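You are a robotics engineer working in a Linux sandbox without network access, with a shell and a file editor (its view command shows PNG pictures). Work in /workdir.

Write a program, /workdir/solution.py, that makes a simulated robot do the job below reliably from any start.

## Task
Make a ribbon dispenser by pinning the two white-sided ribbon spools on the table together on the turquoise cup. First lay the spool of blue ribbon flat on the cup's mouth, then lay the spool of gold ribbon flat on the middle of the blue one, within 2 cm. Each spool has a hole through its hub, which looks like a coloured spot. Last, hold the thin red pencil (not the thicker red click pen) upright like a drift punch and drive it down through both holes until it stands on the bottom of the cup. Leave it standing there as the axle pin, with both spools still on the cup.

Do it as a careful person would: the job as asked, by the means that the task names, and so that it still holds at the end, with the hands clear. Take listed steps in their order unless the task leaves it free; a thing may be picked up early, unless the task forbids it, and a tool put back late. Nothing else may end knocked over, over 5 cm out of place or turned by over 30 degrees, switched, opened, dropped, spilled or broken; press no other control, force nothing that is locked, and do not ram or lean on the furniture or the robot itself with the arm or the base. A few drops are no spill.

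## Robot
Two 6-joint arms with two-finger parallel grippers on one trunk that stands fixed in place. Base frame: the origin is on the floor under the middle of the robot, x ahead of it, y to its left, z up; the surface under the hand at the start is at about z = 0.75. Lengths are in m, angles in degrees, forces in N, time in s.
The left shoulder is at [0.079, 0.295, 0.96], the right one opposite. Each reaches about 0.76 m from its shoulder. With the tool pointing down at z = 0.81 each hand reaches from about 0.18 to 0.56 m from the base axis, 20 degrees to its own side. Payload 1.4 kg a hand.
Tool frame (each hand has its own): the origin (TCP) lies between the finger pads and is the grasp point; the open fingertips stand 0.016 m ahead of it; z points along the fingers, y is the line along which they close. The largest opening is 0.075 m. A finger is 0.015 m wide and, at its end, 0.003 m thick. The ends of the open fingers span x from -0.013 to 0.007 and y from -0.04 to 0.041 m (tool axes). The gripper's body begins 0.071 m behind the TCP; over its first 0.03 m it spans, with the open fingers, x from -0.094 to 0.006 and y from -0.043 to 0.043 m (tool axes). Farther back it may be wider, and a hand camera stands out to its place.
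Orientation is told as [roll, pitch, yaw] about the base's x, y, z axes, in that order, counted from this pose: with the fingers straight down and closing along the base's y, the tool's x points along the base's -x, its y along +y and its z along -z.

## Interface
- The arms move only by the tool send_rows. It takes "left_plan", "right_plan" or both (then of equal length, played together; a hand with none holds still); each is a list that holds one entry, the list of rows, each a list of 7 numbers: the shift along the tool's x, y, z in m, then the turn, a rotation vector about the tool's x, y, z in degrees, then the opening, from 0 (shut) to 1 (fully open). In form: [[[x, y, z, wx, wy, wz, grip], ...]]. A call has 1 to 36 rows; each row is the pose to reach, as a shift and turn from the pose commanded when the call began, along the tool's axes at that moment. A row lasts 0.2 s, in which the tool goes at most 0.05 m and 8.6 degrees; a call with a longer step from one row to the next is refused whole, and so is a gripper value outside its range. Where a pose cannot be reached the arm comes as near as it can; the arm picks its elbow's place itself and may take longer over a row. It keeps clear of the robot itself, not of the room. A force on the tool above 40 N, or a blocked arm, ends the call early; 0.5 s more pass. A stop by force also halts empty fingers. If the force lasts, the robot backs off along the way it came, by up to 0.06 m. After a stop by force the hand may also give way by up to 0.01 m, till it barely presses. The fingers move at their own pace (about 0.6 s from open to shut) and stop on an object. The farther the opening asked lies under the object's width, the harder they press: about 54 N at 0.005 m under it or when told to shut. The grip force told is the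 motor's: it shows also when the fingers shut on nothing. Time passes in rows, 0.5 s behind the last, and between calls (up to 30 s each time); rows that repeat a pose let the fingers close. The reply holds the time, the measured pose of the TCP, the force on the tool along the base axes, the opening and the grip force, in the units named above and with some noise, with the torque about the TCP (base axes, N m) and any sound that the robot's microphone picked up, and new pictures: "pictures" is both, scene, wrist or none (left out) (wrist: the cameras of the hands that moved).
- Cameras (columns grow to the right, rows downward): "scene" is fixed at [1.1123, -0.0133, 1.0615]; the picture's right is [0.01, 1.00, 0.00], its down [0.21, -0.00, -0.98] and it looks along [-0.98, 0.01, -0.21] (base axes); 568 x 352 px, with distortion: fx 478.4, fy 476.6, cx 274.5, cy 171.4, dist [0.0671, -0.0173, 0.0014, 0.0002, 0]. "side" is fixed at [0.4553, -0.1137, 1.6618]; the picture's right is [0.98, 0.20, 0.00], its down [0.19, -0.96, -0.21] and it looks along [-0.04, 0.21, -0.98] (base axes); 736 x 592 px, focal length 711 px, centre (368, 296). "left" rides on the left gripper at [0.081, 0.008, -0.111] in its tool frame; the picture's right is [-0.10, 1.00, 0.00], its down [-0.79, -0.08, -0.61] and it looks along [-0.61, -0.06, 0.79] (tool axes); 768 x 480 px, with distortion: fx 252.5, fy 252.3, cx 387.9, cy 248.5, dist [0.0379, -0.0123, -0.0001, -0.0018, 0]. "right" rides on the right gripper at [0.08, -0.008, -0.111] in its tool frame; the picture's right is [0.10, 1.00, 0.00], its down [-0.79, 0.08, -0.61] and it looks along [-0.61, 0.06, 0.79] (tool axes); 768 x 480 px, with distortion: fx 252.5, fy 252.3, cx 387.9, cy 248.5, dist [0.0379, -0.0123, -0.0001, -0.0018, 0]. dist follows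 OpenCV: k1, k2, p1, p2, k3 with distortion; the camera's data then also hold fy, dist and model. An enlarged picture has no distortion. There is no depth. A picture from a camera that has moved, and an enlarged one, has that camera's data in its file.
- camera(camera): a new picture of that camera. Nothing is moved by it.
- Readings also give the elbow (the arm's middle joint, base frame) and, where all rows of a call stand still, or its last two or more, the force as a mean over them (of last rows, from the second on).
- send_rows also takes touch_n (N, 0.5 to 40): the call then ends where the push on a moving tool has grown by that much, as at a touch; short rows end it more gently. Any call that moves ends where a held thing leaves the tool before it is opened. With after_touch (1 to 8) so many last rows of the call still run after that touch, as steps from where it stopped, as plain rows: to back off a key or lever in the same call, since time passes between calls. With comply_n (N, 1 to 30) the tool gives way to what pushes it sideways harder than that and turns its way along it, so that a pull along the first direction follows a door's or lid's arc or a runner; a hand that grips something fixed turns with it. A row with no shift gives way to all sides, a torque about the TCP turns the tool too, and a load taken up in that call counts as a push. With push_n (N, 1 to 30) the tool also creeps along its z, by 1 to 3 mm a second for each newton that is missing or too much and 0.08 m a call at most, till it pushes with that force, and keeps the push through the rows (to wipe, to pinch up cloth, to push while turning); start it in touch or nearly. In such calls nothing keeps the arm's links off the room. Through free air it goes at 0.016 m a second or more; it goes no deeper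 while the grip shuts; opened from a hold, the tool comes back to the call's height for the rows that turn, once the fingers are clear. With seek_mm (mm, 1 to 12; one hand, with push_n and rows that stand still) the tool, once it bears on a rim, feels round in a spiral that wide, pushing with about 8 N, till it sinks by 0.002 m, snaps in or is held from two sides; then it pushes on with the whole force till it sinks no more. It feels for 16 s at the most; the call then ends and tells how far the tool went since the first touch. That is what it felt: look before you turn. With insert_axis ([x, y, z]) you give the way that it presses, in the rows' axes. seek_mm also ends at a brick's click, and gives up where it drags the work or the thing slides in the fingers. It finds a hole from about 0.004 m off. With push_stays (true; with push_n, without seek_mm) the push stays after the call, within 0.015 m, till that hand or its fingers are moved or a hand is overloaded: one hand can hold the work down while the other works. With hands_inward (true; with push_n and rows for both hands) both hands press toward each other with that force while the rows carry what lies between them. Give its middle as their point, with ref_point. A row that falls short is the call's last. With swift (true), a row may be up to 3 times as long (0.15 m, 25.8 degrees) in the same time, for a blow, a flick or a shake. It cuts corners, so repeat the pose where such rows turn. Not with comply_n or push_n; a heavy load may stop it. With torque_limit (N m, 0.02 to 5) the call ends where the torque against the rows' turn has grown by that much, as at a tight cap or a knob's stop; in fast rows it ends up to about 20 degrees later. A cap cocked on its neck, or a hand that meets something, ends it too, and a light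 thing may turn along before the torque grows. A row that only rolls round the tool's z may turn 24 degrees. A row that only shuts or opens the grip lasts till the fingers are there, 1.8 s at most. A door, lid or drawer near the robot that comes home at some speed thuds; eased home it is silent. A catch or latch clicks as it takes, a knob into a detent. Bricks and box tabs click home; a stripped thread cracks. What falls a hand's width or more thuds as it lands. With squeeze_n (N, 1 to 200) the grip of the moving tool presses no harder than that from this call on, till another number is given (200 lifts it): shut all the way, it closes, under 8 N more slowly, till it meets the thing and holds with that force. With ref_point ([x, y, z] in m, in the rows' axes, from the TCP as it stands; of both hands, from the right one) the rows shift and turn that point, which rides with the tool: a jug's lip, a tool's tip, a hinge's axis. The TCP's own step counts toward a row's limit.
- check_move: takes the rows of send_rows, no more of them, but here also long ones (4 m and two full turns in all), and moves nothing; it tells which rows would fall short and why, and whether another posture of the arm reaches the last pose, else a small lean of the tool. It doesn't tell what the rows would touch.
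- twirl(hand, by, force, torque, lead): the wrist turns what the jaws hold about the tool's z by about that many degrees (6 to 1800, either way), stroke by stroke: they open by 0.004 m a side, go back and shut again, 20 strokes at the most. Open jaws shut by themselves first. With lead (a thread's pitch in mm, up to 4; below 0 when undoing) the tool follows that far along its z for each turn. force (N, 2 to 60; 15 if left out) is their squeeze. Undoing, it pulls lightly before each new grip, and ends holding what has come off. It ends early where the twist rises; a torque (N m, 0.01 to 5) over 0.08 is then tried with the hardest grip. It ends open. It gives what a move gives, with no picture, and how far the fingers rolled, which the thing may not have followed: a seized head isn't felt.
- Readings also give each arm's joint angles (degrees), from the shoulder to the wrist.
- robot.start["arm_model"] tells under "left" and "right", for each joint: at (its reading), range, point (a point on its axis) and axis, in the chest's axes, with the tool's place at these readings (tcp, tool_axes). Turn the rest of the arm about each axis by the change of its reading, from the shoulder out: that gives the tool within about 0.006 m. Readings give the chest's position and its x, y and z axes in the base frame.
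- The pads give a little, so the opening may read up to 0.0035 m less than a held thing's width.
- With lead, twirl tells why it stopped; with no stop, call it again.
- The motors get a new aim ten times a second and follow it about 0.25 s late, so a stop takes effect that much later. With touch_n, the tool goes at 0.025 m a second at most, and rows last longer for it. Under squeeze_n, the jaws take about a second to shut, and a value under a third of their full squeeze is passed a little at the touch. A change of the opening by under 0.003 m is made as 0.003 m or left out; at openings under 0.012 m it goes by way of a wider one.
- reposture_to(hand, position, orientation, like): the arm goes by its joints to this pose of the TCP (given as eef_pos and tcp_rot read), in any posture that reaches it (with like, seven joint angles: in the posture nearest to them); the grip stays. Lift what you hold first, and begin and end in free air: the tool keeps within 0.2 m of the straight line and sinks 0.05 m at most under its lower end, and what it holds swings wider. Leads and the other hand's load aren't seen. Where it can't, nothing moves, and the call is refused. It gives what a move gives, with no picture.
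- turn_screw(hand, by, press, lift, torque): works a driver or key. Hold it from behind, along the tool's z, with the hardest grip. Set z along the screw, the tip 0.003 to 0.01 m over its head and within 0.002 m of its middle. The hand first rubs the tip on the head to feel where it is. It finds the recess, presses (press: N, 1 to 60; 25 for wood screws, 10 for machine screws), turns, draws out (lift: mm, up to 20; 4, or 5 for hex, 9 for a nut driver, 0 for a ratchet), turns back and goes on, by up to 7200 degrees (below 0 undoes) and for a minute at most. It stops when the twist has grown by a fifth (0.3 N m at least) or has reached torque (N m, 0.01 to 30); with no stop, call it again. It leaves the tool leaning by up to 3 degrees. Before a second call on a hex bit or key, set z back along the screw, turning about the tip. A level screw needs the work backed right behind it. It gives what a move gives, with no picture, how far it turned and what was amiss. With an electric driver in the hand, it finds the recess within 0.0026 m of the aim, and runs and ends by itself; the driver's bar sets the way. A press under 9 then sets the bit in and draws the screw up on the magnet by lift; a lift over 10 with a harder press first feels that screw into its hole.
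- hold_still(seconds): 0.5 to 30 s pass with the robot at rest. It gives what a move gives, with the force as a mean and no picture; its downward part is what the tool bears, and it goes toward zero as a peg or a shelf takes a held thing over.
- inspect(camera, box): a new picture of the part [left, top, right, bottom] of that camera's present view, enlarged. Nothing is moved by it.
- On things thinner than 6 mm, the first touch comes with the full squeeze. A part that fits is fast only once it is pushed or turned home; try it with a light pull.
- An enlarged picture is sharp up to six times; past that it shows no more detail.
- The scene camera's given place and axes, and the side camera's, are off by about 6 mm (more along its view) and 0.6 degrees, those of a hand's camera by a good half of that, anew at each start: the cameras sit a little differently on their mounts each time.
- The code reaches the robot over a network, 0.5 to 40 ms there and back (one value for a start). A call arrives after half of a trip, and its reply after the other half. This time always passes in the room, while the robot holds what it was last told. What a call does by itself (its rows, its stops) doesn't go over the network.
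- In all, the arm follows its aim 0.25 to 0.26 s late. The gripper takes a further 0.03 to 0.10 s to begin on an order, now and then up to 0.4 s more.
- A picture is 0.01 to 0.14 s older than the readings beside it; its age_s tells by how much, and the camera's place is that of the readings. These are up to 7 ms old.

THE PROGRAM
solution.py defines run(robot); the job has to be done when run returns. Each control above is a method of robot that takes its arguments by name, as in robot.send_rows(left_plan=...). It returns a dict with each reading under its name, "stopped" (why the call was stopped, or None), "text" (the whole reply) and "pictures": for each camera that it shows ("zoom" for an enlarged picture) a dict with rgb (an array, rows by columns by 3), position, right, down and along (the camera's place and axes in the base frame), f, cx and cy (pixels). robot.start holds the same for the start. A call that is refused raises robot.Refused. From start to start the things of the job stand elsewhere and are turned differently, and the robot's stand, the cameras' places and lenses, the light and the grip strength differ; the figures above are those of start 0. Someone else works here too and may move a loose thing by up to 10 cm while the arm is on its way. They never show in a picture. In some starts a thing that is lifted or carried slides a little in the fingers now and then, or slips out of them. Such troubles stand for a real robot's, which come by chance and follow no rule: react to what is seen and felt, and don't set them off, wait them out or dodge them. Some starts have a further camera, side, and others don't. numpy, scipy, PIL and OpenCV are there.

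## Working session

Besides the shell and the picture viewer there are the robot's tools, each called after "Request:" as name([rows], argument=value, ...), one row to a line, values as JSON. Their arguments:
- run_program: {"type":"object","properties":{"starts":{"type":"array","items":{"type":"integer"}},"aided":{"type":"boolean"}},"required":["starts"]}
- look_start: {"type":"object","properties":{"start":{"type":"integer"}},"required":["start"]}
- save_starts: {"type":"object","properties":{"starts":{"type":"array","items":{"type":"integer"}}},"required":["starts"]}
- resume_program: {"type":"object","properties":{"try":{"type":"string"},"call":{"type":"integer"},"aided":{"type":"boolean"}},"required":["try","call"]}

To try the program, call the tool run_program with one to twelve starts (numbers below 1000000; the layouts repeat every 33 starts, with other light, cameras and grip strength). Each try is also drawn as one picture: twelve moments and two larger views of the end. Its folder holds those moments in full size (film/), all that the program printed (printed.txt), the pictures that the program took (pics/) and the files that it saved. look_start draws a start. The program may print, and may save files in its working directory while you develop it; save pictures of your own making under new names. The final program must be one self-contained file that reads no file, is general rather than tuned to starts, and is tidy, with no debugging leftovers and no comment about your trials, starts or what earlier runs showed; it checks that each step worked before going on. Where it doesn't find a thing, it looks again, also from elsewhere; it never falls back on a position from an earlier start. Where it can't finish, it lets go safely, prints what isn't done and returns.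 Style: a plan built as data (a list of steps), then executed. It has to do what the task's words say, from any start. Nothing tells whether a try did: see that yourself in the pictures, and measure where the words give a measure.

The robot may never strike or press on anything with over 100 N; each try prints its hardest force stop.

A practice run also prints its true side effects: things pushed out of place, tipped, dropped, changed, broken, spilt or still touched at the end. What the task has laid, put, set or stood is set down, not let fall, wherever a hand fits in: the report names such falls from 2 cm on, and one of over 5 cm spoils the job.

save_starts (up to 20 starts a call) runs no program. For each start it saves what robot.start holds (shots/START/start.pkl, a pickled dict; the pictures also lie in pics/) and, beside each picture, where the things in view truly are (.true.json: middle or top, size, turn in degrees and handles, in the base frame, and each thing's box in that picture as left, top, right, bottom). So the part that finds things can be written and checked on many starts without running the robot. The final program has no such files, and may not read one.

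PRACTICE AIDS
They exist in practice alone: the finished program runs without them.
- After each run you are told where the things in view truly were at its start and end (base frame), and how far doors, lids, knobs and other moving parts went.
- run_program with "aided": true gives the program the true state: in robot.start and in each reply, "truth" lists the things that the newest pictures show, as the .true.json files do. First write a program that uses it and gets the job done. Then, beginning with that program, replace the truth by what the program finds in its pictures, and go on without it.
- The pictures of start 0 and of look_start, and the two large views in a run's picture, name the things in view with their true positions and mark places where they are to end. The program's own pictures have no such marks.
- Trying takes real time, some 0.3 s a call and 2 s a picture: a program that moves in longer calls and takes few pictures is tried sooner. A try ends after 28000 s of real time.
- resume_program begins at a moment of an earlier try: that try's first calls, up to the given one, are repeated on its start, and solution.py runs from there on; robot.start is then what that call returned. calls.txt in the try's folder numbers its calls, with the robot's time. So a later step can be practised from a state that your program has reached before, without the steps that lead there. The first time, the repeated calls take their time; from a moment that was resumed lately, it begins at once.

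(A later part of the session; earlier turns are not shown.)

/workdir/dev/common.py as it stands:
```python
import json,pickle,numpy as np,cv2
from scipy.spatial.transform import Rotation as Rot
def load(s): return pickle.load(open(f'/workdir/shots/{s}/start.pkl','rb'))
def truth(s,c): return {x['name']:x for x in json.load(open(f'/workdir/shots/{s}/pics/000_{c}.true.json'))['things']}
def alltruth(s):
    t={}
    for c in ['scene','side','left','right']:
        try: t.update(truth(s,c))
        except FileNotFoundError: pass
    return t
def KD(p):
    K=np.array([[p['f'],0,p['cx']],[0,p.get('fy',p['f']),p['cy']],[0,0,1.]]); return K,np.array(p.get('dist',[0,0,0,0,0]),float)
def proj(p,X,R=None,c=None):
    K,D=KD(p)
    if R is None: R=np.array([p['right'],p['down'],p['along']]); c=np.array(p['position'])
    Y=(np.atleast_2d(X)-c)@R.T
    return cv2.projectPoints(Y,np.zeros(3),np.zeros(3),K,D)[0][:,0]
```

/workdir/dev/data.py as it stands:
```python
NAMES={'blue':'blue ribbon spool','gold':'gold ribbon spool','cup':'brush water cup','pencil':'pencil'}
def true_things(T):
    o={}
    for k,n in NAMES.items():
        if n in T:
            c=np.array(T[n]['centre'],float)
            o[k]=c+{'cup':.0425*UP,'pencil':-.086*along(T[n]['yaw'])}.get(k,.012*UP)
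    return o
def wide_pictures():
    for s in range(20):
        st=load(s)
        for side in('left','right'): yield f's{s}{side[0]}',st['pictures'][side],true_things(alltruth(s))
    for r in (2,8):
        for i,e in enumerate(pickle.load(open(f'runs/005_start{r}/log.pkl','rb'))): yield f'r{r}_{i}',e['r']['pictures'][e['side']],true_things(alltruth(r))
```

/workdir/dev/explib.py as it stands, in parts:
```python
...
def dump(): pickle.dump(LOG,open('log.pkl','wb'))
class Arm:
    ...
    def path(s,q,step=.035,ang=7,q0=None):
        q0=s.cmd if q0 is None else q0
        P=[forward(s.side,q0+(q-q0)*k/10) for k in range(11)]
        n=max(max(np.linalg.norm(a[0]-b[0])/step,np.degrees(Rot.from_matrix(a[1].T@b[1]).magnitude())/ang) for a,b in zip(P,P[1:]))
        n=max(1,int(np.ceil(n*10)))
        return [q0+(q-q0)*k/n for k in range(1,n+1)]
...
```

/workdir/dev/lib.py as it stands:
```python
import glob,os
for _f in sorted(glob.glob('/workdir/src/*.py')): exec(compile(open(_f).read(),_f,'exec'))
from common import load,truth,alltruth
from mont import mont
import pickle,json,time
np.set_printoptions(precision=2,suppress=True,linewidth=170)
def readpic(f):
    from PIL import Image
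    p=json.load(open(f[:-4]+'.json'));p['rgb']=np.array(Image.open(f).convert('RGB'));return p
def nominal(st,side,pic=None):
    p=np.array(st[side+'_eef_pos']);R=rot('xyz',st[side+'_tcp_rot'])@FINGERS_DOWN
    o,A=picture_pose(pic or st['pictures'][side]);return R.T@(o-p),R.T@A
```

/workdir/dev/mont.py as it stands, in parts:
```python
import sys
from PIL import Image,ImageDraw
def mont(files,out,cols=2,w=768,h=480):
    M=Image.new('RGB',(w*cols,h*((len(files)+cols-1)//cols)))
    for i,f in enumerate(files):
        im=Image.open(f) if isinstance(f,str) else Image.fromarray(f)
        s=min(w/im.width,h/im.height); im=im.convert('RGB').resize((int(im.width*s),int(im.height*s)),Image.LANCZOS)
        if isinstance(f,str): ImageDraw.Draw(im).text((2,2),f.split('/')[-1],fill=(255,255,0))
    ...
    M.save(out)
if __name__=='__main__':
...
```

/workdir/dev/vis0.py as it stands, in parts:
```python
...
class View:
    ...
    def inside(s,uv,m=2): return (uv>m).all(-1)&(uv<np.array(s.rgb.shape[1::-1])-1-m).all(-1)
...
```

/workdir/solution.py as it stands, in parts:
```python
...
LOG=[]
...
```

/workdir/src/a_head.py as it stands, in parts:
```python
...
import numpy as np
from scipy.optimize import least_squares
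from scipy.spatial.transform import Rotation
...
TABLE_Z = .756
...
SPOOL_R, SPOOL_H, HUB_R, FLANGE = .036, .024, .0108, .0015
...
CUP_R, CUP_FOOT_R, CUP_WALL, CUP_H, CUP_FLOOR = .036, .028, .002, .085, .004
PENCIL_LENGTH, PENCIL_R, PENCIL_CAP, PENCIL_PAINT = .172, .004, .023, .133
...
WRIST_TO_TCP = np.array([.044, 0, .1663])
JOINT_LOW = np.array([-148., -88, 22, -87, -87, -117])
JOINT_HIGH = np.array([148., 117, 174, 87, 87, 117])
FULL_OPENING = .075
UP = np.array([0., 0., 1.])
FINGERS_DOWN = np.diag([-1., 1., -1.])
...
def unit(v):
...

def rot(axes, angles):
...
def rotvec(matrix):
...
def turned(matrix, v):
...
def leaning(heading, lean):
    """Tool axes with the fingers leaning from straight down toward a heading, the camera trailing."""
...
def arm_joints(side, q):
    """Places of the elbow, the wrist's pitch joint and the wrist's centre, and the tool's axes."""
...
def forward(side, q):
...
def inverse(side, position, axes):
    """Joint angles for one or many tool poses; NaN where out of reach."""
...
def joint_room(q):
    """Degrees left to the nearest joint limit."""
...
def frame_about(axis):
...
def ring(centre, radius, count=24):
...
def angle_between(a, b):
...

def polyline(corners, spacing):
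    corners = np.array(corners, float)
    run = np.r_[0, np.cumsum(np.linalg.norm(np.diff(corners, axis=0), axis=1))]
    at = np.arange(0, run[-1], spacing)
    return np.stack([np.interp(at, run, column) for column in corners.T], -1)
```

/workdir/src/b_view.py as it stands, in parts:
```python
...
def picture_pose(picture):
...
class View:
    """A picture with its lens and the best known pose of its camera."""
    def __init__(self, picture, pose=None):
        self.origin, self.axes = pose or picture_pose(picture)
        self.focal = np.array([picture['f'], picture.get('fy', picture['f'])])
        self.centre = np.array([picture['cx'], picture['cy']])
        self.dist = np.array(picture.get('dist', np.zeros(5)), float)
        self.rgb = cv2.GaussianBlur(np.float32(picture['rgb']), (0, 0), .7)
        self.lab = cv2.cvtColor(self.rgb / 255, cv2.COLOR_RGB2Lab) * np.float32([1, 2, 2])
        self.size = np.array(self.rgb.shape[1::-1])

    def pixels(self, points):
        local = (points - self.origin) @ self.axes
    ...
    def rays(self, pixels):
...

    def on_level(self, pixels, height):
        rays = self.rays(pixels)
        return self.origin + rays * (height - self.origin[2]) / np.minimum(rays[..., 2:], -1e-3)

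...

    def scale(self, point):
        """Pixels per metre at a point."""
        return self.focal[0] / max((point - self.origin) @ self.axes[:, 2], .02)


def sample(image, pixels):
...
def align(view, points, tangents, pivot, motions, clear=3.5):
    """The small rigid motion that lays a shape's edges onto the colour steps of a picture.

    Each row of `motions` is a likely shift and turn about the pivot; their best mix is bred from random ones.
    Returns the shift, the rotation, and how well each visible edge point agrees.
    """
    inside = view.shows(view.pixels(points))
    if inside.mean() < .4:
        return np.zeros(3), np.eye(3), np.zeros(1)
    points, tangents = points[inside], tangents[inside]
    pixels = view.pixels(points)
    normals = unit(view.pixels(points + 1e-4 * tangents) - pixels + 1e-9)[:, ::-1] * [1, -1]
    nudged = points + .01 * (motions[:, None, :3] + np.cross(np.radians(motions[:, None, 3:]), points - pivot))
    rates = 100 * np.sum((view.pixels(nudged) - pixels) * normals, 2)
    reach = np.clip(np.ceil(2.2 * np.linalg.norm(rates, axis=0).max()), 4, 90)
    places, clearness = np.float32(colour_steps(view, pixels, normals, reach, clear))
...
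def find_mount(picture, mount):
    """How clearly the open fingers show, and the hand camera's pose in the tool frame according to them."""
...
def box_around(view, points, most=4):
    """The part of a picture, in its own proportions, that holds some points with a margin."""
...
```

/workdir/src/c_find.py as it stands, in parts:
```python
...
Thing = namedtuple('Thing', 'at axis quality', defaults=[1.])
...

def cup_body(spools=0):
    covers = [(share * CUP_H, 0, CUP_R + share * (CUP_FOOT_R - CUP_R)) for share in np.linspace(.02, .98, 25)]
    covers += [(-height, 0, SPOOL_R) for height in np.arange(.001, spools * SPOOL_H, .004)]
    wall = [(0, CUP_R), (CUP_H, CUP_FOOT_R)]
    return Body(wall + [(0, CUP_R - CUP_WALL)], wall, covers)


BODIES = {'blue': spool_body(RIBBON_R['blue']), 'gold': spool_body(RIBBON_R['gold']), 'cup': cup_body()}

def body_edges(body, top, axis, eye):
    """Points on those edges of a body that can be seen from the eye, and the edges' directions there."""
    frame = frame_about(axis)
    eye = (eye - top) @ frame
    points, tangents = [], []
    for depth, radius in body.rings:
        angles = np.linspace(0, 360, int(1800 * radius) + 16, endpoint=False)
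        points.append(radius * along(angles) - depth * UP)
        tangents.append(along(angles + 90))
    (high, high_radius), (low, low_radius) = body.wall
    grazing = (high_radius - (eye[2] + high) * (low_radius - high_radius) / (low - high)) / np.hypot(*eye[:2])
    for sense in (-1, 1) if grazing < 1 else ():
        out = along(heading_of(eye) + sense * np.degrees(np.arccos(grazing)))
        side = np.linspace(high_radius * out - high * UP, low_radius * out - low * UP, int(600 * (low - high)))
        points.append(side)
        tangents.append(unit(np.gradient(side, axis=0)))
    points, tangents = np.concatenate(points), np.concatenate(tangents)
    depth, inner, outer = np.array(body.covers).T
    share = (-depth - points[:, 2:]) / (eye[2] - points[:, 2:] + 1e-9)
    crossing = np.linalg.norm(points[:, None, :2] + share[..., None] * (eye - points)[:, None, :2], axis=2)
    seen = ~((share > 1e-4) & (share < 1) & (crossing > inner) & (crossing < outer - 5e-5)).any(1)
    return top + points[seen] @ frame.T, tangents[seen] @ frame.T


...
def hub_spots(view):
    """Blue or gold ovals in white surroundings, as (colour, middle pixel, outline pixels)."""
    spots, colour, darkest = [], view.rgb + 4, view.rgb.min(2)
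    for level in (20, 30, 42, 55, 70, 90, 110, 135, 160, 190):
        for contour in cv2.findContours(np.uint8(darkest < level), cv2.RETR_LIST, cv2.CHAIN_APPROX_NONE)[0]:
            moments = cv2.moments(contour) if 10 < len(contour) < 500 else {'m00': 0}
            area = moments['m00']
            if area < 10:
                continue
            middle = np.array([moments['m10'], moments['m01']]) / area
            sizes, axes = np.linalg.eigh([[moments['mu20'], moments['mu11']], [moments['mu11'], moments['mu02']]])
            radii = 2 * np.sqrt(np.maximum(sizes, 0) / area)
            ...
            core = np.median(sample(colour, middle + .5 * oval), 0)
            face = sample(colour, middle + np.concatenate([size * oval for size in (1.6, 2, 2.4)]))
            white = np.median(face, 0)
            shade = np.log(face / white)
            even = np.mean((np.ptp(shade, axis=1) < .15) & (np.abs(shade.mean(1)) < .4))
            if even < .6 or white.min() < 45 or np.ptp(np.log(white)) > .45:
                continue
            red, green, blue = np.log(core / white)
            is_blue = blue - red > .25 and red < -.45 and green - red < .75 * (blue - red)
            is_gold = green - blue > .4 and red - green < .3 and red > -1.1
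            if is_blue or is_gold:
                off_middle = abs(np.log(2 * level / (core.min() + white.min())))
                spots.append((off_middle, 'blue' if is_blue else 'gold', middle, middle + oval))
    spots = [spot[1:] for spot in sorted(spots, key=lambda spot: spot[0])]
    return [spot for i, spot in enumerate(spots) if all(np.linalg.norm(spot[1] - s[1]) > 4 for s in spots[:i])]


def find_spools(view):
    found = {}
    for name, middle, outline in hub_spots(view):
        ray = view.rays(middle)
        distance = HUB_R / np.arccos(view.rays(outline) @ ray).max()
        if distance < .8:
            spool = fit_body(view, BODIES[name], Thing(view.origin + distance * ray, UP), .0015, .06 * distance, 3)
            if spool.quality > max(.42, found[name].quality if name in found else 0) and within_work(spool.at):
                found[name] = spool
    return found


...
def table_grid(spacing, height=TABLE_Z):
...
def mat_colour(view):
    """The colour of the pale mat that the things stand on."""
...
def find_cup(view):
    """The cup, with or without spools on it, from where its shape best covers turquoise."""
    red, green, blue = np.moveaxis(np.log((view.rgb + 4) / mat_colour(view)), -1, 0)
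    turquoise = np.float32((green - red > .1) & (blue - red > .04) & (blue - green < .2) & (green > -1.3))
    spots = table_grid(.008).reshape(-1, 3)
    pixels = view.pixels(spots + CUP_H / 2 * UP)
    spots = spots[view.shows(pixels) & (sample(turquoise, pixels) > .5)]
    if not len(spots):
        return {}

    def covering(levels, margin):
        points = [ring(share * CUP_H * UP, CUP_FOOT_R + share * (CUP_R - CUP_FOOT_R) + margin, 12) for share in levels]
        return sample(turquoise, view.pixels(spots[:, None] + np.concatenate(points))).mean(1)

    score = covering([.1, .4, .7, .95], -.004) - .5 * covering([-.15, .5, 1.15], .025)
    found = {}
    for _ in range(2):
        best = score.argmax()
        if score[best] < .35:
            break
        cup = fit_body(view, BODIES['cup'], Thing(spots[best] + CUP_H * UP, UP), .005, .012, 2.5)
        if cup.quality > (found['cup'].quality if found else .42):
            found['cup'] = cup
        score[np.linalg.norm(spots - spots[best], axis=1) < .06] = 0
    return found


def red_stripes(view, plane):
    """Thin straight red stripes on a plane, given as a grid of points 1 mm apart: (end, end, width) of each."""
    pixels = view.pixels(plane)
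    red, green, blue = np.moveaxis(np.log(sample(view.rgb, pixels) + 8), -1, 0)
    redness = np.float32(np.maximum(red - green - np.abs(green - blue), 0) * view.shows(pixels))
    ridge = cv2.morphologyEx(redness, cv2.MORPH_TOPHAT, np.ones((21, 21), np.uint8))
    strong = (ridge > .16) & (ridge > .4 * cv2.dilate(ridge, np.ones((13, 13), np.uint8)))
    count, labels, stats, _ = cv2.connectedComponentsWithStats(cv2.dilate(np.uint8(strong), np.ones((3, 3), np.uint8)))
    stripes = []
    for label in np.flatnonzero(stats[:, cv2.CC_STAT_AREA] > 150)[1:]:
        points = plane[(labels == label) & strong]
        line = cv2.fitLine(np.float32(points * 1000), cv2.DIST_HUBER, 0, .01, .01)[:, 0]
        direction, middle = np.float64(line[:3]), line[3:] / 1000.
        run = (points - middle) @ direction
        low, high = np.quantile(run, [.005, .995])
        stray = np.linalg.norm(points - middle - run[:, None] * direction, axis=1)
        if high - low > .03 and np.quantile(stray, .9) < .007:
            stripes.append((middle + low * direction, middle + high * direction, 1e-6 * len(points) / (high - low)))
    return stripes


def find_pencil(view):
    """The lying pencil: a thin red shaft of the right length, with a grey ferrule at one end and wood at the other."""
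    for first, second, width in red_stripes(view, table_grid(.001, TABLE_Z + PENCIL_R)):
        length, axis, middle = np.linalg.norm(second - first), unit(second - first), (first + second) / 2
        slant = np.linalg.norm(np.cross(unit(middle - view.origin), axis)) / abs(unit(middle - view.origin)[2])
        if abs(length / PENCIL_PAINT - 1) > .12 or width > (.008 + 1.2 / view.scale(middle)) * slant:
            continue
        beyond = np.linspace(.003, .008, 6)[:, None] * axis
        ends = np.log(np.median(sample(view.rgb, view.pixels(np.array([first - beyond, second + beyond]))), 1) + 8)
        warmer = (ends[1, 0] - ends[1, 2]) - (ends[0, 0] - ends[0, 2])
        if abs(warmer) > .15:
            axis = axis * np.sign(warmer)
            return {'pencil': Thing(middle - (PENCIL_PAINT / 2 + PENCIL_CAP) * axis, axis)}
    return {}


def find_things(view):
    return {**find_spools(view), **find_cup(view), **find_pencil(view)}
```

View /workdir/view/a.png

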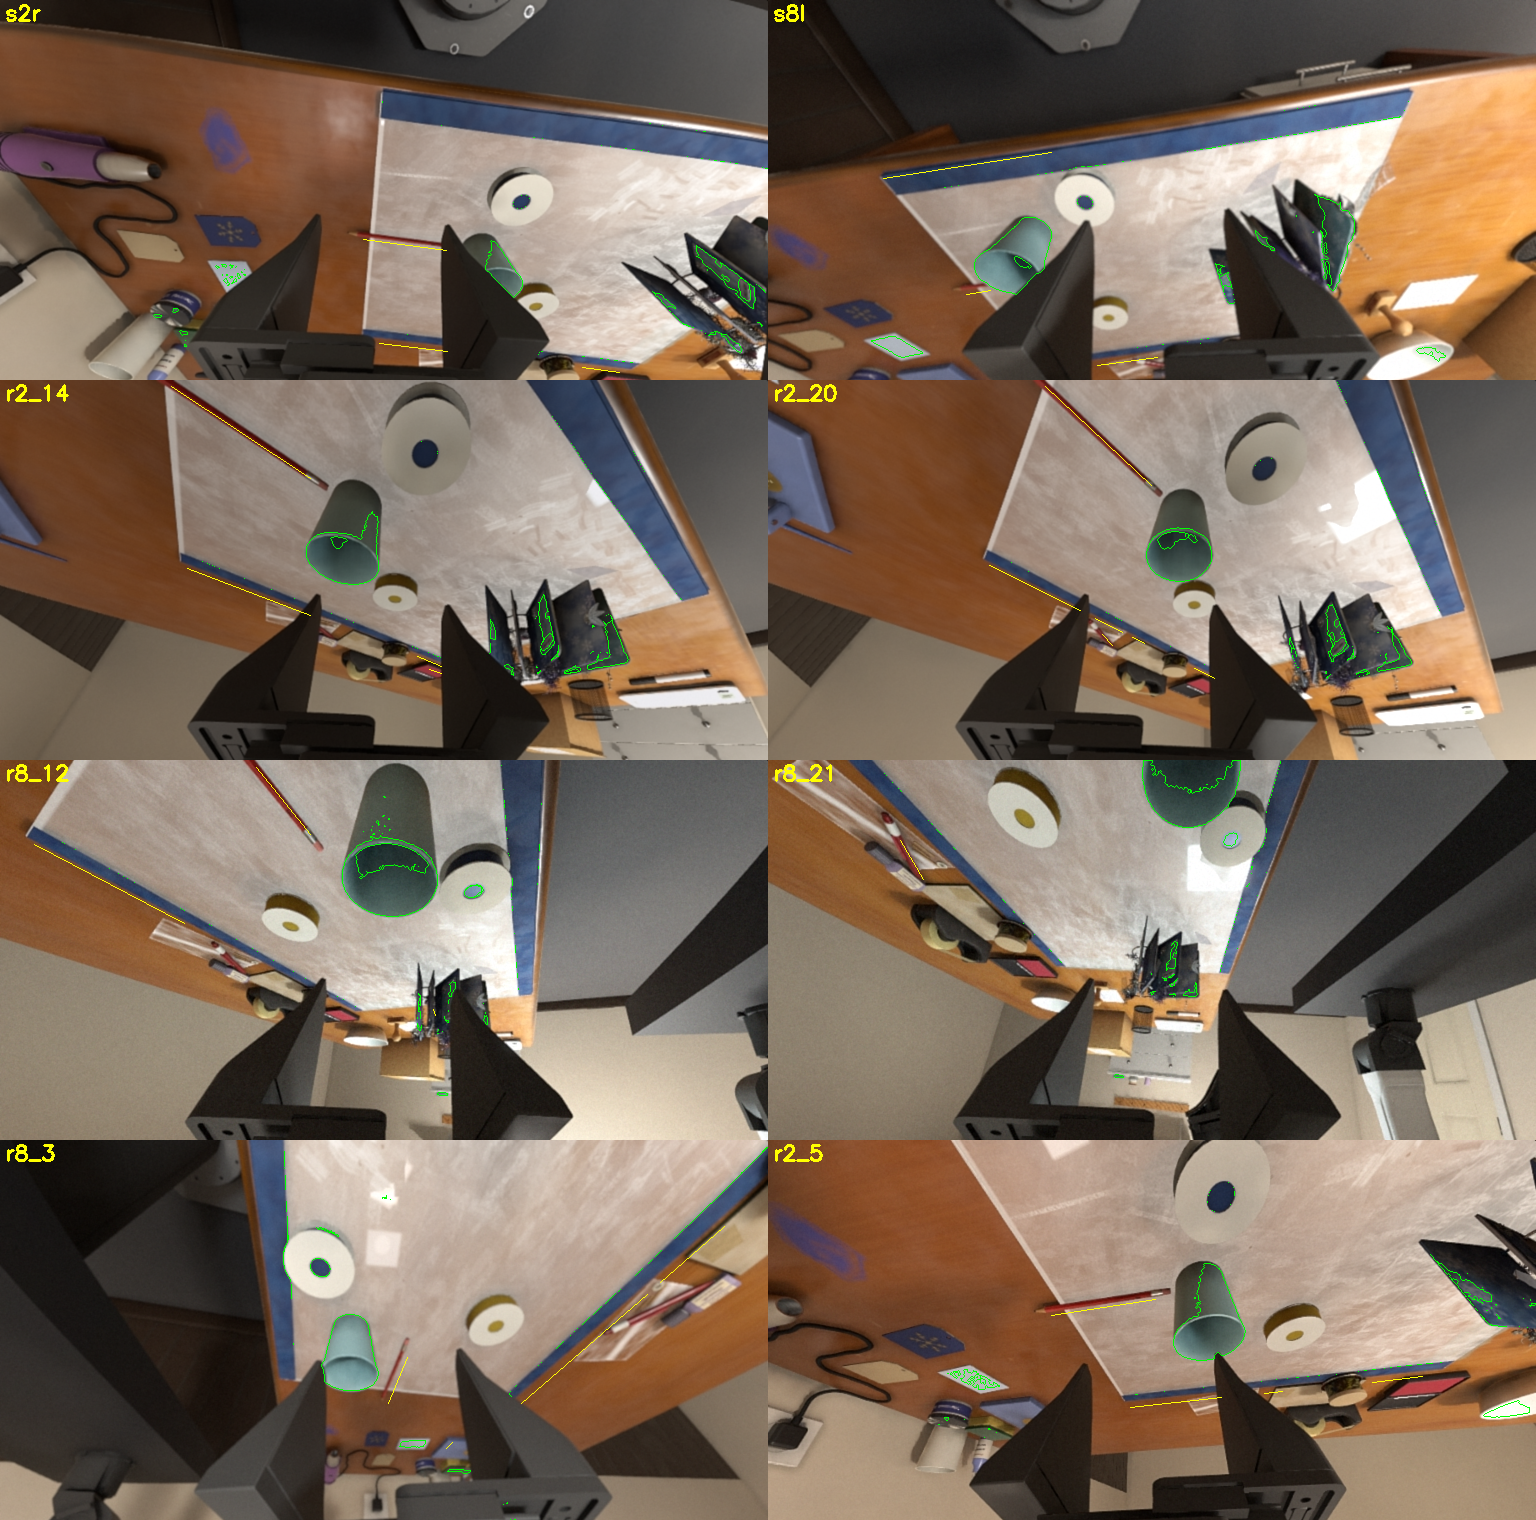

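```bash
cd /workdir; python - <<'E'
s=open('src/c_find.py').read()
s=s.replace("""            is_blue = blue - red > .25 and red < -.45 and green - red < .75 * (blue - red)
            is_gold = green - blue > .4 and red - green < .3 and red > -1.1
""","""            is_blue = blue - red > .1 and red < -.15 and green - red < .8 * (blue - red)
            is_gold = green - blue > .2 and red - green < .3 and red > -1.1
""")
s=s.replace("for level in (20, 30, 42, 55, 70, 90, 110, 135, 160, 190)","for level in (20, 30, 42, 55, 70, 90, 110, 135, 155, 175, 195)")
s=s.replace("""    turquoise = np.float32((green - red > .1) & (blue - red > .04) & (blue - green < .2) & (green > -1.3))
""","""    turquoise = np.float32((green - red > np.where(green < -.5, .03, .1)) & (np.abs(blue - green + .05) < .25))
""")
s=s.replace("if high - low > .03 and np.quantile(stray, .9) < .007:","if high - low > .03 and np.quantile(stray, .9) < .007 and np.median(ridge[member]) > .25:")
s=s.replace("        points = plane[(labels == label) & strong]\n","        member = (labels == label) & strong\n        points = plane[member]\n")
s=s.replace("or width > (.008 + 1.2 / view.scale(middle)) * slant:","or not .004 < width < (.008 + 1.2 / view.scale(middle)) * slant:")
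open('src/c_find.py','w').write(s)
E
cat > dev/t7.py <<'E'
import sys; sys.path.insert(0,'dev')
from lib import *
exec(open('dev/data.py').read())
t=time.time();n=0;cnt={k:0 for k in NAMES};miss={k:[] for k in NAMES}
for tag,pic,T in wide_pictures():
    v=View(pic);F=find_things(v);n+=1
    for k in NAMES:
        if k in F:
            cnt[k]+=1;e=np.linalg.norm(F[k].at-T[k])*1e3
            if e>42 or F[k].quality<.6: print(tag,k,round(e),round(float(F[k].quality),2),np.degrees(F[k].axis[:2]).round(),end='; ')
        elif tag[0]=='r': miss[k].append(tag)
print('\n',(time.time()-t)/n,n,cnt,miss)
E
python dev/t7.py
```

```text
s0l cup 13 0.58 [ 0. -0.]; s0r cup 399 0.45 [5. 0.]; s3l gold 45 0.71 [-4.  1.]; s3l cup 5 0.5 [3. 0.]; s5r gold 29 0.48 [ 1. -1.]; s5r cup 5 0.58 [-0. -2.]; s7r cup 18 0.47 [0. 1.]; s9r cup 446 0.43 [ 6. -3.]; s10r cup 44 0.53 [-4. -4.]; s15l cup 361 0.44 [ 2. -4.]; s15r gold 34 0.46 [-4. -1.]; s17r cup 252 0.44 [-5.  0.]; s19r cup 414 0.52 [-1.  1.]; r2_17 gold 25 0.54 [ 1. -3.]; r8_13 cup 21 0.54 [4. 4.]; 
 0.4013570818034085 88 {'blue': 82, 'gold': 68, 'cup': 71, 'pencil': 42} {'blue': ['r8_14', 'r8_16', 'r8_19', 'r8_21', 'r8_22', 'r8_23'], 'gold': ['r2_8', 'r2_10'], 'cup': ['r8_21'], 'pencil': ['r2_0', 'r2_2', 'r2_3', 'r2_7', 'r2_8', 'r2_9', 'r2_10', 'r2_11', 'r2_12', 'r2_13', 'r2_14', 'r2_15', 'r2_17', 'r2_20', 'r2_21', 'r2_23', 'r8_1', 'r8_2', 'r8_3', 'r8_4', 'r8_6', 'r8_9', 'r8_10', 'r8_12', 'r8_13', 'r8_14', 'r8_16', 'r8_17', 'r8_18', 'r8_19', 'r8_20', 'r8_21', 'r8_22', 'r8_23']}
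```

```bash
cd /workdir
python - <<'E'
s=open('src/a_head.py').read()
s=s.replace("from scipy.optimize import","from scipy.ndimage import distance_transform_edt, map_coordinates\nfrom scipy.optimize import")
s=s.replace('''def polyline(''','''def turn_between(a, b):
    """The shortest rotation that takes direction a to direction b."""
    return Rotation.from_rotvec(unit(np.cross(a, b) + 1e-12) * angle_between(a, b), degrees=True).as_matrix()


def level_distance(a, b):
    return np.linalg.norm((a - b)[..., :2], axis=-1)


def polyline(''')
s=s.replace("    at = np.arange(0, run[-1], spacing)\n","    at = np.linspace(0, run[-1], int(run[-1] / spacing) + 2)\n")
open('src/a_head.py','w').write(s)

s=open('src/b_view.py').read()
s=s.replace('''        self.size = np.array(self.rgb.shape[1::-1])
''','''        self.size = np.array(self.rgb.shape[1::-1])
        self.usable = np.pad(np.ones(self.size[::-1] - 6, np.uint8), 3)
''')
i=s.index('    def on_level');j=s.index('    def scale')
s=s[:i]+'''    def hide(self, points):
        """Leave out the part of the picture that something in front, given by its outline, covers."""
        hull = cv2.convexHull(np.int32(self.pixels(points)))
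        cv2.fillConvexPoly(self.usable, hull, 0)
        cv2.polylines(self.usable, [hull], True, 0, 5)

    def shows(self, pixels):
        column, row = np.moveaxis(np.int32(np.clip(pixels + .5, 0, self.size - 1)), -1, 0)
        return self.usable[row, column] > 0

'''+s[j:]
s=s.replace("if inside.mean() < .4:","if inside.mean() < .25:")
open('src/b_view.py','w').write(s)

s=open('src/c_find.py').read()
s=s.replace('''def cup_body(spools=0):''','def cup_body():').replace("    covers += [(-height, 0, SPOOL_R) for height in np.arange(.001, spools * SPOOL_H, .004)]\n","")
s=s.replace('''def body_edges(''','''def outline(name, thing):
    """Points whose convex hull is the thing."""
    frame = frame_about(thing.axis)
    if name == 'pencil':
        rings = [ring(0, PENCIL_R, 6), ring(PENCIL_LENGTH * UP, PENCIL_R, 6)]
    else:
        rings = [ring(-depth * UP, radius) for depth, radius in BODIES[name].rings]
    return thing.at + np.concatenate(rings) @ frame.T


def body_edges(''')
s=s.replace("max(.42, found[name].quality if name in found else 0)","(found[name].quality if name in found else .5)")
s=s.replace("if 'cup' in found else .42","if found else .58").replace("if found else .42","if found else .58")
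s=s.replace('"""The cup, with or without spools on it, from where its shape best covers turquoise."""','"""The cup, starting from where its shape best covers turquoise."""')
s=s.replace("def red_stripes(view, plane):","def red_stripes(view, plane, shortest=.03):").replace("if high - low > .03 and","if high - low > shortest and")
s=s.replace("    for label in np.flatnonzero(stats[:, cv2.CC_STAT_AREA] > 150)[1:]:","    for label in 1 + np.flatnonzero(stats[1:, cv2.CC_STAT_AREA] > 5000 * shortest):").replace("count, labels, stats, _ =","_, labels, stats, _ =")
s=s.replace("""    for name, middle, outline in hub_spots(view):""","    for name, middle, oval in hub_spots(view):").replace("view.rays(outline) @ ray","view.rays(oval) @ ray")
s=s[:s.index('def find_things')]
s+='''def plane_grid(origin, first, first_range, second, second_range):
    firsts, seconds = np.arange(*first_range, .001), np.arange(*second_range, .001)
    return origin + firsts[:, None, None] * first + seconds[:, None] * second


def refine_pencil(view, pencil):
    """The lying pencil from a close view that may show only part of its shaft; None if it is not about there."""
    plane = plane_grid(pencil.at, pencil.axis, (-.02, .19), np.cross(UP, pencil.axis), (-.03, .03))
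    for ends in red_stripes(view, plane):
        first, second = sorted(ends[:2], key=lambda end: end @ pencil.axis)
        axis = unit(second - first)
        if angle_between(axis, pencil.axis) < 12:
            run = (pencil.at - first) @ axis
            return Thing(first + axis * (-PENCIL_CAP if abs(run + PENCIL_CAP) < .012 else run), axis)
    return None


def upright_shaft(view, hub, shortest):
    """The lower and upper end of the red shaft over a hub, on the upright plane there that faces the camera."""
    plane = plane_grid(hub, unit(np.cross(UP, hub - view.origin)), (-.05, .05), UP, (-.015, .16))
    shafts = [sorted(ends[:2], key=lambda end: end[2]) for ends in red_stripes(view, plane, shortest)]
    shafts = [(low, high) for low, high in shafts if angle_between(high - low, UP) < 30]
    return max(shafts, key=lambda ends: ends[1][2] - ends[0][2] - level_distance(ends[0], hub), default=None)


'''
open('src/c_find.py','w').write(s)
E
cat > src/d_hand.py <<'E'
# ---------------------------------------------------------------- one hand

class Setback(Exception):
    """A step did not work out; the table has to be looked at again."""


def finger_outline(opening):
    """Points along the edges of the two fingers, in the tool frame."""
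    edges = [[(.006, 0, -.06), (.006, 0, .016), (-.005, 0, .016), (-.02, 0, 0), (-.034, 0, -.0235), (-.094, 0, -.06)],
             [(.006, .003, .016), (.006, .007, -.0105), (.006, .022, -.046), (.006, .03, -.06), (-.044, .03, -.065),
              (-.094, .012, -.065)]]
    finger = np.concatenate([polyline(edge, .014) for edge in edges]) + [0, opening / 2, 0]
    return np.array([finger, finger * [1, -1, 1]])


def hand_balls(opening, load):
    """Balls (x, y, z, radius) in the tool frame: those that have to come close to the table, and the others."""
    def balls(points, radius):
        return np.c_[points, np.full(len(points), radius)]

    low = [balls(finger, .002) for finger in finger_outline(opening)]
    if load and load.name == 'pencil':
        low.append(balls(load.held.at + np.linspace(0, PENCIL_LENGTH, 12)[:, None] * load.held.axis, PENCIL_R))
    elif load:
        middles = ring(-SPOOL_H / 2 * UP, SPOOL_R - .012, 10) @ frame_about(load.held.axis).T
        low.append(balls(load.held.at + middles, .014))
    rail = polyline([(-.08, .03, -.086), (-.008, .03, -.086), (-.008, -.03, -.086), (-.08, -.03, -.086)], .02)
    others = [balls(rail, .019), balls(polyline([(-.044, 0, -.11), (-.044, 0, -.166)], .03), .034),
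              balls(polyline([(0, 0, -.125), (.07, 0, -.12)], .02), .008),
              balls([(.087, -.008, -.119), (.087, .008, -.119)], .018)]
    return np.concatenate(low), np.concatenate(others)


class Hand:
    """Moves one arm against its joint friction and takes pictures with its camera."""

    FRICTION = np.array([.2, .6, .55, .3, .3, .35])
    NOT_WORTH_MOVING = np.array([.05, .08, .1, .13, .15, .25])

    def __init__(self, robot, side):
        self.robot, self.side = robot, side
        self.reply = robot.start
        self.offset = np.zeros(6)
        self.aim = self.read_joints()
        self.sag, self.friction = np.zeros(6), self.FRICTION
        self.opening = FULL_OPENING
        self.load = None
        self.way_out = []
        position, axes = self.read_pose()
        origin, camera_axes = picture_pose(robot.start['pictures'][side])
        self.stated_mount = self.mount = (axes.T @ (origin - position), axes.T @ camera_axes)
        self.mount_quality = .5
        self.check_mount(robot.start['pictures'][side])

    def read_pose(self):
        return (np.array(self.reply[self.side + '_eef_pos']),
                rot('xyz', self.reply[self.side + '_tcp_rot']) @ FINGERS_DOWN)

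    def read_joints(self):
        return inverse(self.side, *self.read_pose())

    def pose(self, q=None):
        return forward(self.side, (self.read_joints() if q is None else q) + self.offset)

    def solve(self, position, axes):
        return inverse(self.side, position, axes) - self.offset

    def gap(self):
        return self.reply[self.side + '_finger_gap']

    def balls(self, q, opening, load):
        """Centres and radii of balls that cover the hand, its load and the forearm, and which of them are low."""
        low, others = hand_balls(opening, load)
        local = np.r_[low, others]
        elbow, pitch, wrist, axes = arm_joints(self.side, q + self.offset)
        centres = wrist[..., None, :] + (local[:, :3] + WRIST_TO_TCP) @ np.swapaxes(axes, -1, -2)
        arm = np.concatenate([np.linspace(wrist, pitch, 3, axis=-2), np.linspace(pitch, elbow, 6, axis=-2)], -2)
        radii = np.r_[local[:, 3], np.full(9, .042)]
        return np.concatenate([centres, arm], -2), radii, np.arange(len(radii)) < len(low)

    def between(self, start, goal, step):
        """Joint angles from start to goal, no more than a row apart."""
        positions, axes = forward(self.side, np.linspace(start, goal, 9))
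        shift = np.linalg.norm(np.diff(positions, axis=0), axis=1).max()
        turn = np.linalg.norm(rotvec(axes[1:] @ axes[:-1].transpose(0, 2, 1)), axis=1).max()
        count = int(8 * max(shift / step, turn / min(7.5, 300 * step))) + 1
        return np.linspace(start, goal, count + 1)[1:]

    def send(self, waypoints, step=.03, **options):
        """Command a path of joint angles."""
        path = np.concatenate([self.between(a, b, step) for a, b in zip([self.aim, *waypoints], waypoints)])
        for first in range(0, len(path), 36):
            part = path[first:first + 36]
            origin, frame = forward(self.side, self.aim)
            positions, axes = forward(self.side, part)
            rows = np.c_[(positions - origin) @ frame, rotvec(frame.T @ axes),
                         np.full(len(part), self.opening / FULL_OPENING)]
            self.reply = self.robot.send_rows(**{self.side + '_plan': [rows.tolist()]}, **options)
            self.aim = part[-1]
            if self.reply['stopped']:
                self.aim = self.read_joints()
                raise Setback(self.reply['stopped'])

    def follow(self, waypoints, step=.03, in_free_air=True):
        """Move through waypoints, leading each joint by the lag that it has shown."""
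        start = self.read_joints()
        path, lead = [], self.aim - start
        for a, b in zip([start, *waypoints], waypoints):
            sense = np.sign(b - a) * (np.abs(b - a) > self.NOT_WORTH_MOVING)
            lead = self.sag + sense * self.friction
            path += [a + lead + .1 * (b - a), b + lead]
        self.send(np.clip(path + path[-1:], JOINT_LOW, JOINT_HIGH), step)
        if in_free_air:
            now = self.read_joints()
            stuck = (len(waypoints) == 1) & (np.abs(now - start) < .05)
            short = np.abs(sense) * np.where(stuck, .2 * sense, np.clip(waypoints[-1] - now, -.6, .6))
            self.sag = self.sag + .3 * short
            self.friction = np.clip(self.friction + .3 * sense * short, .2 * self.FRICTION, 2.5 * self.FRICTION)

    def straight(self, position, axes):
        """Waypoints along the straight line to a near pose."""
        start = self.pose()[0]
        count = int(np.linalg.norm(position - start) / .035) + 1
        waypoints = self.solve(np.linspace(start, position, count + 1)[1:], np.tile(axes, (count, 1, 1)))
        if joint_room(waypoints).min() < 0:
            raise Setback(f'the {self.side} hand cannot reach there')
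        return list(waypoints)

    def settle(self, position, axes, within=.001, step=.01, tries=5):
        """Go straight to a near pose and correct until the readings agree with it."""
        for _ in range(tries):
            self.follow(self.straight(position, axes), step)
            reached, reached_axes = self.pose()
            if max(np.linalg.norm(reached - position), np.linalg.norm(rotvec(axes.T @ reached_axes)) / 600) < within:
                break

    def nudge(self, position, axes):
        """Go to a near pose where the hand may touch something; returns how far above it the hand stayed."""
        self.follow(self.straight(position, axes), .005, in_free_air=False)
        return self.pose()[0][2] - position[2]

    def touch_down(self, position, axes, beyond=.01):
        """Come down onto something expected at a pose, until it bears the hand; returns whether it was felt."""
        self.settle(position + .005 * UP, axes, .0015)
        return any(self.nudge(position - depth * UP, axes) > .0022 for depth in np.arange(0, beyond, .002))

    def grip(self, opening, **options):
        self.opening = opening
        self.send([self.aim] * 7, **options)

    def camera_pose(self, q=None):
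        position, axes = self.pose(q)
        return position + axes @ self.mount[0], axes @ self.mount[1]

    def take(self, around=None):
        """A picture, enlarged about some points if given, and the joint readings that go with it."""
        if around is None:
            picture = self.robot.camera(camera=self.side)['pictures'][self.side]
        else:
            lens = View(self.robot.start['pictures'][self.side], self.camera_pose())
            picture = self.robot.inspect(camera=self.side, box=box_around(lens, around))['pictures']['zoom']
        origin, axes = picture_pose(picture)
        axes = axes @ self.stated_mount[1].T
        return picture, inverse(self.side, origin - axes @ self.stated_mount[0], axes)

    def check_mount(self, picture):
        quality, mount = find_mount(picture, self.stated_mount)
        if quality > self.mount_quality:
            self.mount_quality, self.mount = quality, mount

    def in_world(self, thing):
        position, axes = self.pose()
        return Thing(position + axes @ thing.at, axes @ thing.axis, thing.quality)

    def in_tool(self, thing):
        position, axes = self.pose()
        return Thing((thing.at - position) @ axes, thing.axis @ axes, thing.quality)


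E
cat > src/e_table.py <<'E'
# ---------------------------------------------------------------- what is known about the table

# A spool or the cup standing at a known height, in a hand camera's frame; `mark` stays while it is not moved.
Sighting = namedtuple('Sighting', 'side q mark at axis height coarseness')
LEVELS = {'cup': TABLE_Z + np.array([CUP_H]),
          'blue': TABLE_Z + np.array([SPOOL_H, CUP_H + SPOOL_H]),
          'gold': TABLE_Z + np.array([SPOOL_H, CUP_H + 2 * SPOOL_H])}
JOINT_DOUBT = np.array([.7, .7, .7, 2.5, 3, 3])
VOXEL = .01


def distance_to(name, thing, points):
    """Distance from points to the pencil, or to the upright column that holds a spool or the cup."""
    if name == 'pencil':
        run = np.clip((points - thing.at) @ thing.axis, 0, PENCIL_LENGTH)
        return np.linalg.norm(points - thing.at - run[..., None] * thing.axis, axis=-1) - PENCIL_R
    middle = thing.at - SPOOL_H / 2 * thing.axis
    beside = level_distance(points, middle) - SPOOL_R
    above = points[..., 2] - outline(name, thing)[:, 2].max()
    return np.hypot(np.maximum(beside, 0), np.maximum(above, 0)) + np.minimum(np.maximum(beside, above), 0)


class Table:
    """Where the things and the clutter are, and the sightings that calibrate the arms."""

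    def __init__(self, hands):
        self.hands = hands
        self.things = {}
        self.sightings = []
        self.times_moved = dict.fromkeys(LEVELS, 0)
        self.voxels = np.stack([table_grid(VOXEL, height) for height in np.arange(TABLE_Z, 1.02, VOXEL)], 2)
        self.to_clutter = np.ones(self.voxels.shape[:3])
        self.mat = np.zeros(self.voxels.shape[:2], np.uint8)

    def forget(self, name):
        self.things.pop(name, None)
        self.times_moved[name] = self.times_moved.get(name, 0) + 1

    def note(self, hand, q, view, found):
        """Take in spools and cups seen by a hand's camera, and calibrate the arms with them."""
        settled = sum(sighting.side == hand.side for sighting in self.sightings) >= 4
        local = {name: thing._replace(at=(thing.at - view.origin) @ view.axes, axis=thing.axis @ view.axes)
                 for name, thing in found.items()}
        for name, thing in found.items():
            if settled and name in self.things and level_distance(thing.at, self.things[name].at) > .02:
                self.forget(name)
            height = LEVELS[name][np.abs(LEVELS[name] - thing.at[2]).argmin()]
            slack = 1 if settled else 3
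            if thing.quality > .62 and abs(height - thing.at[2]) < .012 * slack and angle_between(thing.axis, UP) < 4 * slack:
                self.sightings.append(Sighting(hand.side, q, (name, self.times_moved[name]), local[name].at,
                                               local[name].axis, height, 1 / view.scale(thing.at)))
        self.calibrate()
        view.origin, view.axes = hand.camera_pose(q)
        for name, thing in local.items():
            self.things[name] = thing._replace(at=view.origin + view.axes @ thing.at, axis=view.axes @ thing.axis)

    def calibrate(self):
        """Find the joint offsets with which all sightings stand upright, at their height and in one place."""
        if not self.sightings:
            return
        sides, q, marks, at, axis, height, coarseness = zip(*self.sightings)
        q, at, axis, height, coarseness = map(np.array, (q, at, axis, height, coarseness))
        same = np.array([[a == b for a in marks] for b in marks])
        doubt = np.hypot(.0015, 2.5 * coarseness)[:, None]
        sharing = same / doubt.T ** 2
        sharing /= sharing.sum(1, keepdims=True)

        def misses(offsets):
            tops, ups = np.zeros_like(at), np.zeros_like(at)
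            for hand, offset in zip(self.hands, offsets.reshape(-1, 6)):
                own = np.array(sides) == hand.side
                if own.any():
                    positions, axes = forward(hand.side, q[own] + offset)
                    tops[own] = positions + turned(axes, hand.mount[0] + at[own] @ hand.mount[1].T)
                    ups[own] = turned(axes, axis[own] @ hand.mount[1].T)
            places = np.c_[sharing @ tops[:, :2], height]
            leans = np.degrees(ups[:, :2]) / np.hypot(.5, 600 * coarseness)[:, None]
            return np.r_[((tops - places) / doubt).ravel(), leans.ravel(), (offsets.reshape(-1, 6) / JOINT_DOUBT).ravel()]

        start = np.concatenate([hand.offset for hand in self.hands])
        offsets = least_squares(misses, start, loss='soft_l1', f_scale=1.5, xtol=1e-3).x
        for hand, offset in zip(self.hands, offsets.reshape(-1, 6)):
            hand.offset = offset

    def map_clutter(self, shots):
        """Map the pale mat, and as clutter whatever looks neither like it nor like the table from any side."""
        free, taken = np.zeros((2, *self.voxels.shape[:3]), int)
        pale = np.zeros(self.mat.shape, bool)
        for hand, q, view in shots:
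            view.origin, view.axes = hand.camera_pose(q)
            position, axes = hand.pose(q)
            rail = np.array([(x, y, -.066) for x in (-.094, .006) for y in (-.07, .07)])
            for part in [*finger_outline(FULL_OPENING), np.r_[rail, rail - [.3, 0, 0]]]:
                view.hide(position + part @ axes.T)
            for name, thing in self.things.items():
                view.hide(np.concatenate([outline(name, thing) + shift for shift in ring(0, .006, 4)]))
            red, green, blue = np.moveaxis(np.log((view.rgb + 4) / mat_colour(view)), -1, 0)
            like_mat = (green > -.65) & (np.abs(red - blue) < .22)
            bare = np.uint8(like_mat | ((red > -1.1) & (red - blue > .3)))
            bare = cv2.morphologyEx(bare, cv2.MORPH_OPEN, np.ones((9, 9), np.uint8))
            pixels = view.pixels(self.voxels)
            shown, is_bare = view.shows(pixels), sample(np.float32(bare), pixels) > .5
            free += shown & is_bare
            taken += shown & ~is_bare
            pale |= shown[:, :, 0] & (sample(np.float32(like_mat), pixels[:, :, 0]) > .5)
        solid = (taken >= 2) & (4 * free < taken)
        solid[:, :, :2] = solid[:, :, 2:3]
        solid &= np.cumsum(~solid, 2) < 3
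        solid = np.logical_or.accumulate(solid[:, :, ::-1], 2)[:, :, ::-1]
        if solid.any():
            self.to_clutter = (distance_transform_edt(~solid) - .5) * VOXEL
        _, labels, stats, _ = cv2.connectedComponentsWithStats(
            cv2.morphologyEx(np.uint8(pale & ~solid[:, :, 0]), cv2.MORPH_OPEN, np.ones((3, 3), np.uint8)))
        if len(stats) > 1:
            largest = np.uint8(labels == 1 + stats[1:, cv2.CC_STAT_AREA].argmax())
            self.mat = cv2.morphologyEx(largest, cv2.MORPH_CLOSE, np.ones((11, 11), np.uint8), borderValue=0)

    def on_mat(self, points):
        cells = np.moveaxis((points - self.voxels[0, 0, 0])[..., :2] / VOXEL, -1, 0)
        return map_coordinates(self.mat, cells, order=0) > 0

    def room_at(self, points, ignore=()):
        """Distance from points to the nearest clutter or thing."""
        cells = np.moveaxis((points - self.voxels[0, 0, 0]) / VOXEL, -1, 0)
        room = map_coordinates(self.to_clutter, cells, order=1, mode='nearest')
        room += np.linalg.norm(points - np.clip(points, self.voxels[0, 0, 0], self.voxels[-1, -1, -1]), axis=-1)
        for name, thing in self.things.items():
            if name not in ignore:
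                room = np.minimum(room, distance_to(name, thing, points))
        return room

    def clearance(self, hand, q, opening, load=None, ignore=(), near_table=False):
        """How far a hand at these joint angles, with its load, stays from everything but the other arm."""
        centres, radii, low = hand.balls(q, opening, load)
        height = centres[..., 2] - TABLE_Z + .05 * (low & near_table)
        return (np.minimum(self.room_at(centres, ignore), height) - radii).min(-1)

    def between_arms(self, hand, q):
        """How far a hand at these joint angles stays from the other arm as that stands."""
        other, = (each for each in self.hands if each is not hand)
        theirs, their_radii, _ = other.balls(other.read_joints(), other.gap(), other.load)
        centres, radii, _ = hand.balls(q, hand.gap(), hand.load)
        apart = np.linalg.norm(centres[..., ::2, None, :] - theirs[::2], axis=-1)
        return (apart - radii[::2, None] - their_radii[::2]).min((-1, -2))


E
cat > dev/e5.py <<'E'
import pickle
np.set_printoptions(precision=2,suppress=True,linewidth=160)
VIEWS={'left':[((.36,.30,1.02),-20,15),((.42,.05,1.02),-10,22),((.50,.20,1.02),-25,32)],'right':[((.36,-.22,1.02),25,15),((.43,0,1.02),10,22),((.50,-.12,1.02),40,32)]}
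def run(robot):
    H=[Hand(robot,s) for s in('left','right')];LOG=[]
    park=lambda h:h.follow([h.solve(np.array([.33,.36 if h.side=='left' else -.36,1.02]),leaning(0,20))])
    park(H[1])
    for h in H:
        for p,hd,l in VIEWS[h.side]:
            h.follow([h.solve(np.array(p),leaning(hd,l))]);LOG.append((h.side,*h.take()))
        park(h)
    pickle.dump((robot.start,LOG),open('log.pkl','wb'))
E
cat src/*.py dev/e5.py > solution.py; python - <<'E'
exec(open('/workdir/solution.py').read())
for s in VIEWS:
    for p,h,l in VIEWS[s]: q=inverse(s,np.array(p),leaning(h,l));print(s,q,joint_room(q))
E
```

```text
left [  0.04   2.69  91.93  71.25  -5.09 -19.4 ] 15.749081659237817
left [-36.01  29.92  57.39  72.73   9.46  24.34] 14.268320706181598
left [-11.27  20.96  73.43  54.35  -7.22 -11.7 ] 32.64893511182153
right [14.91  4.8  89.72 70.7   2.6   9.75] 16.299514188373465
right [ 40.34  46.01  30.07  84.7  -10.91 -28.49] 2.3021350836498016
right [20.17 27.91 63.29 58.35 10.36 17.  ] 28.64889184942151
```

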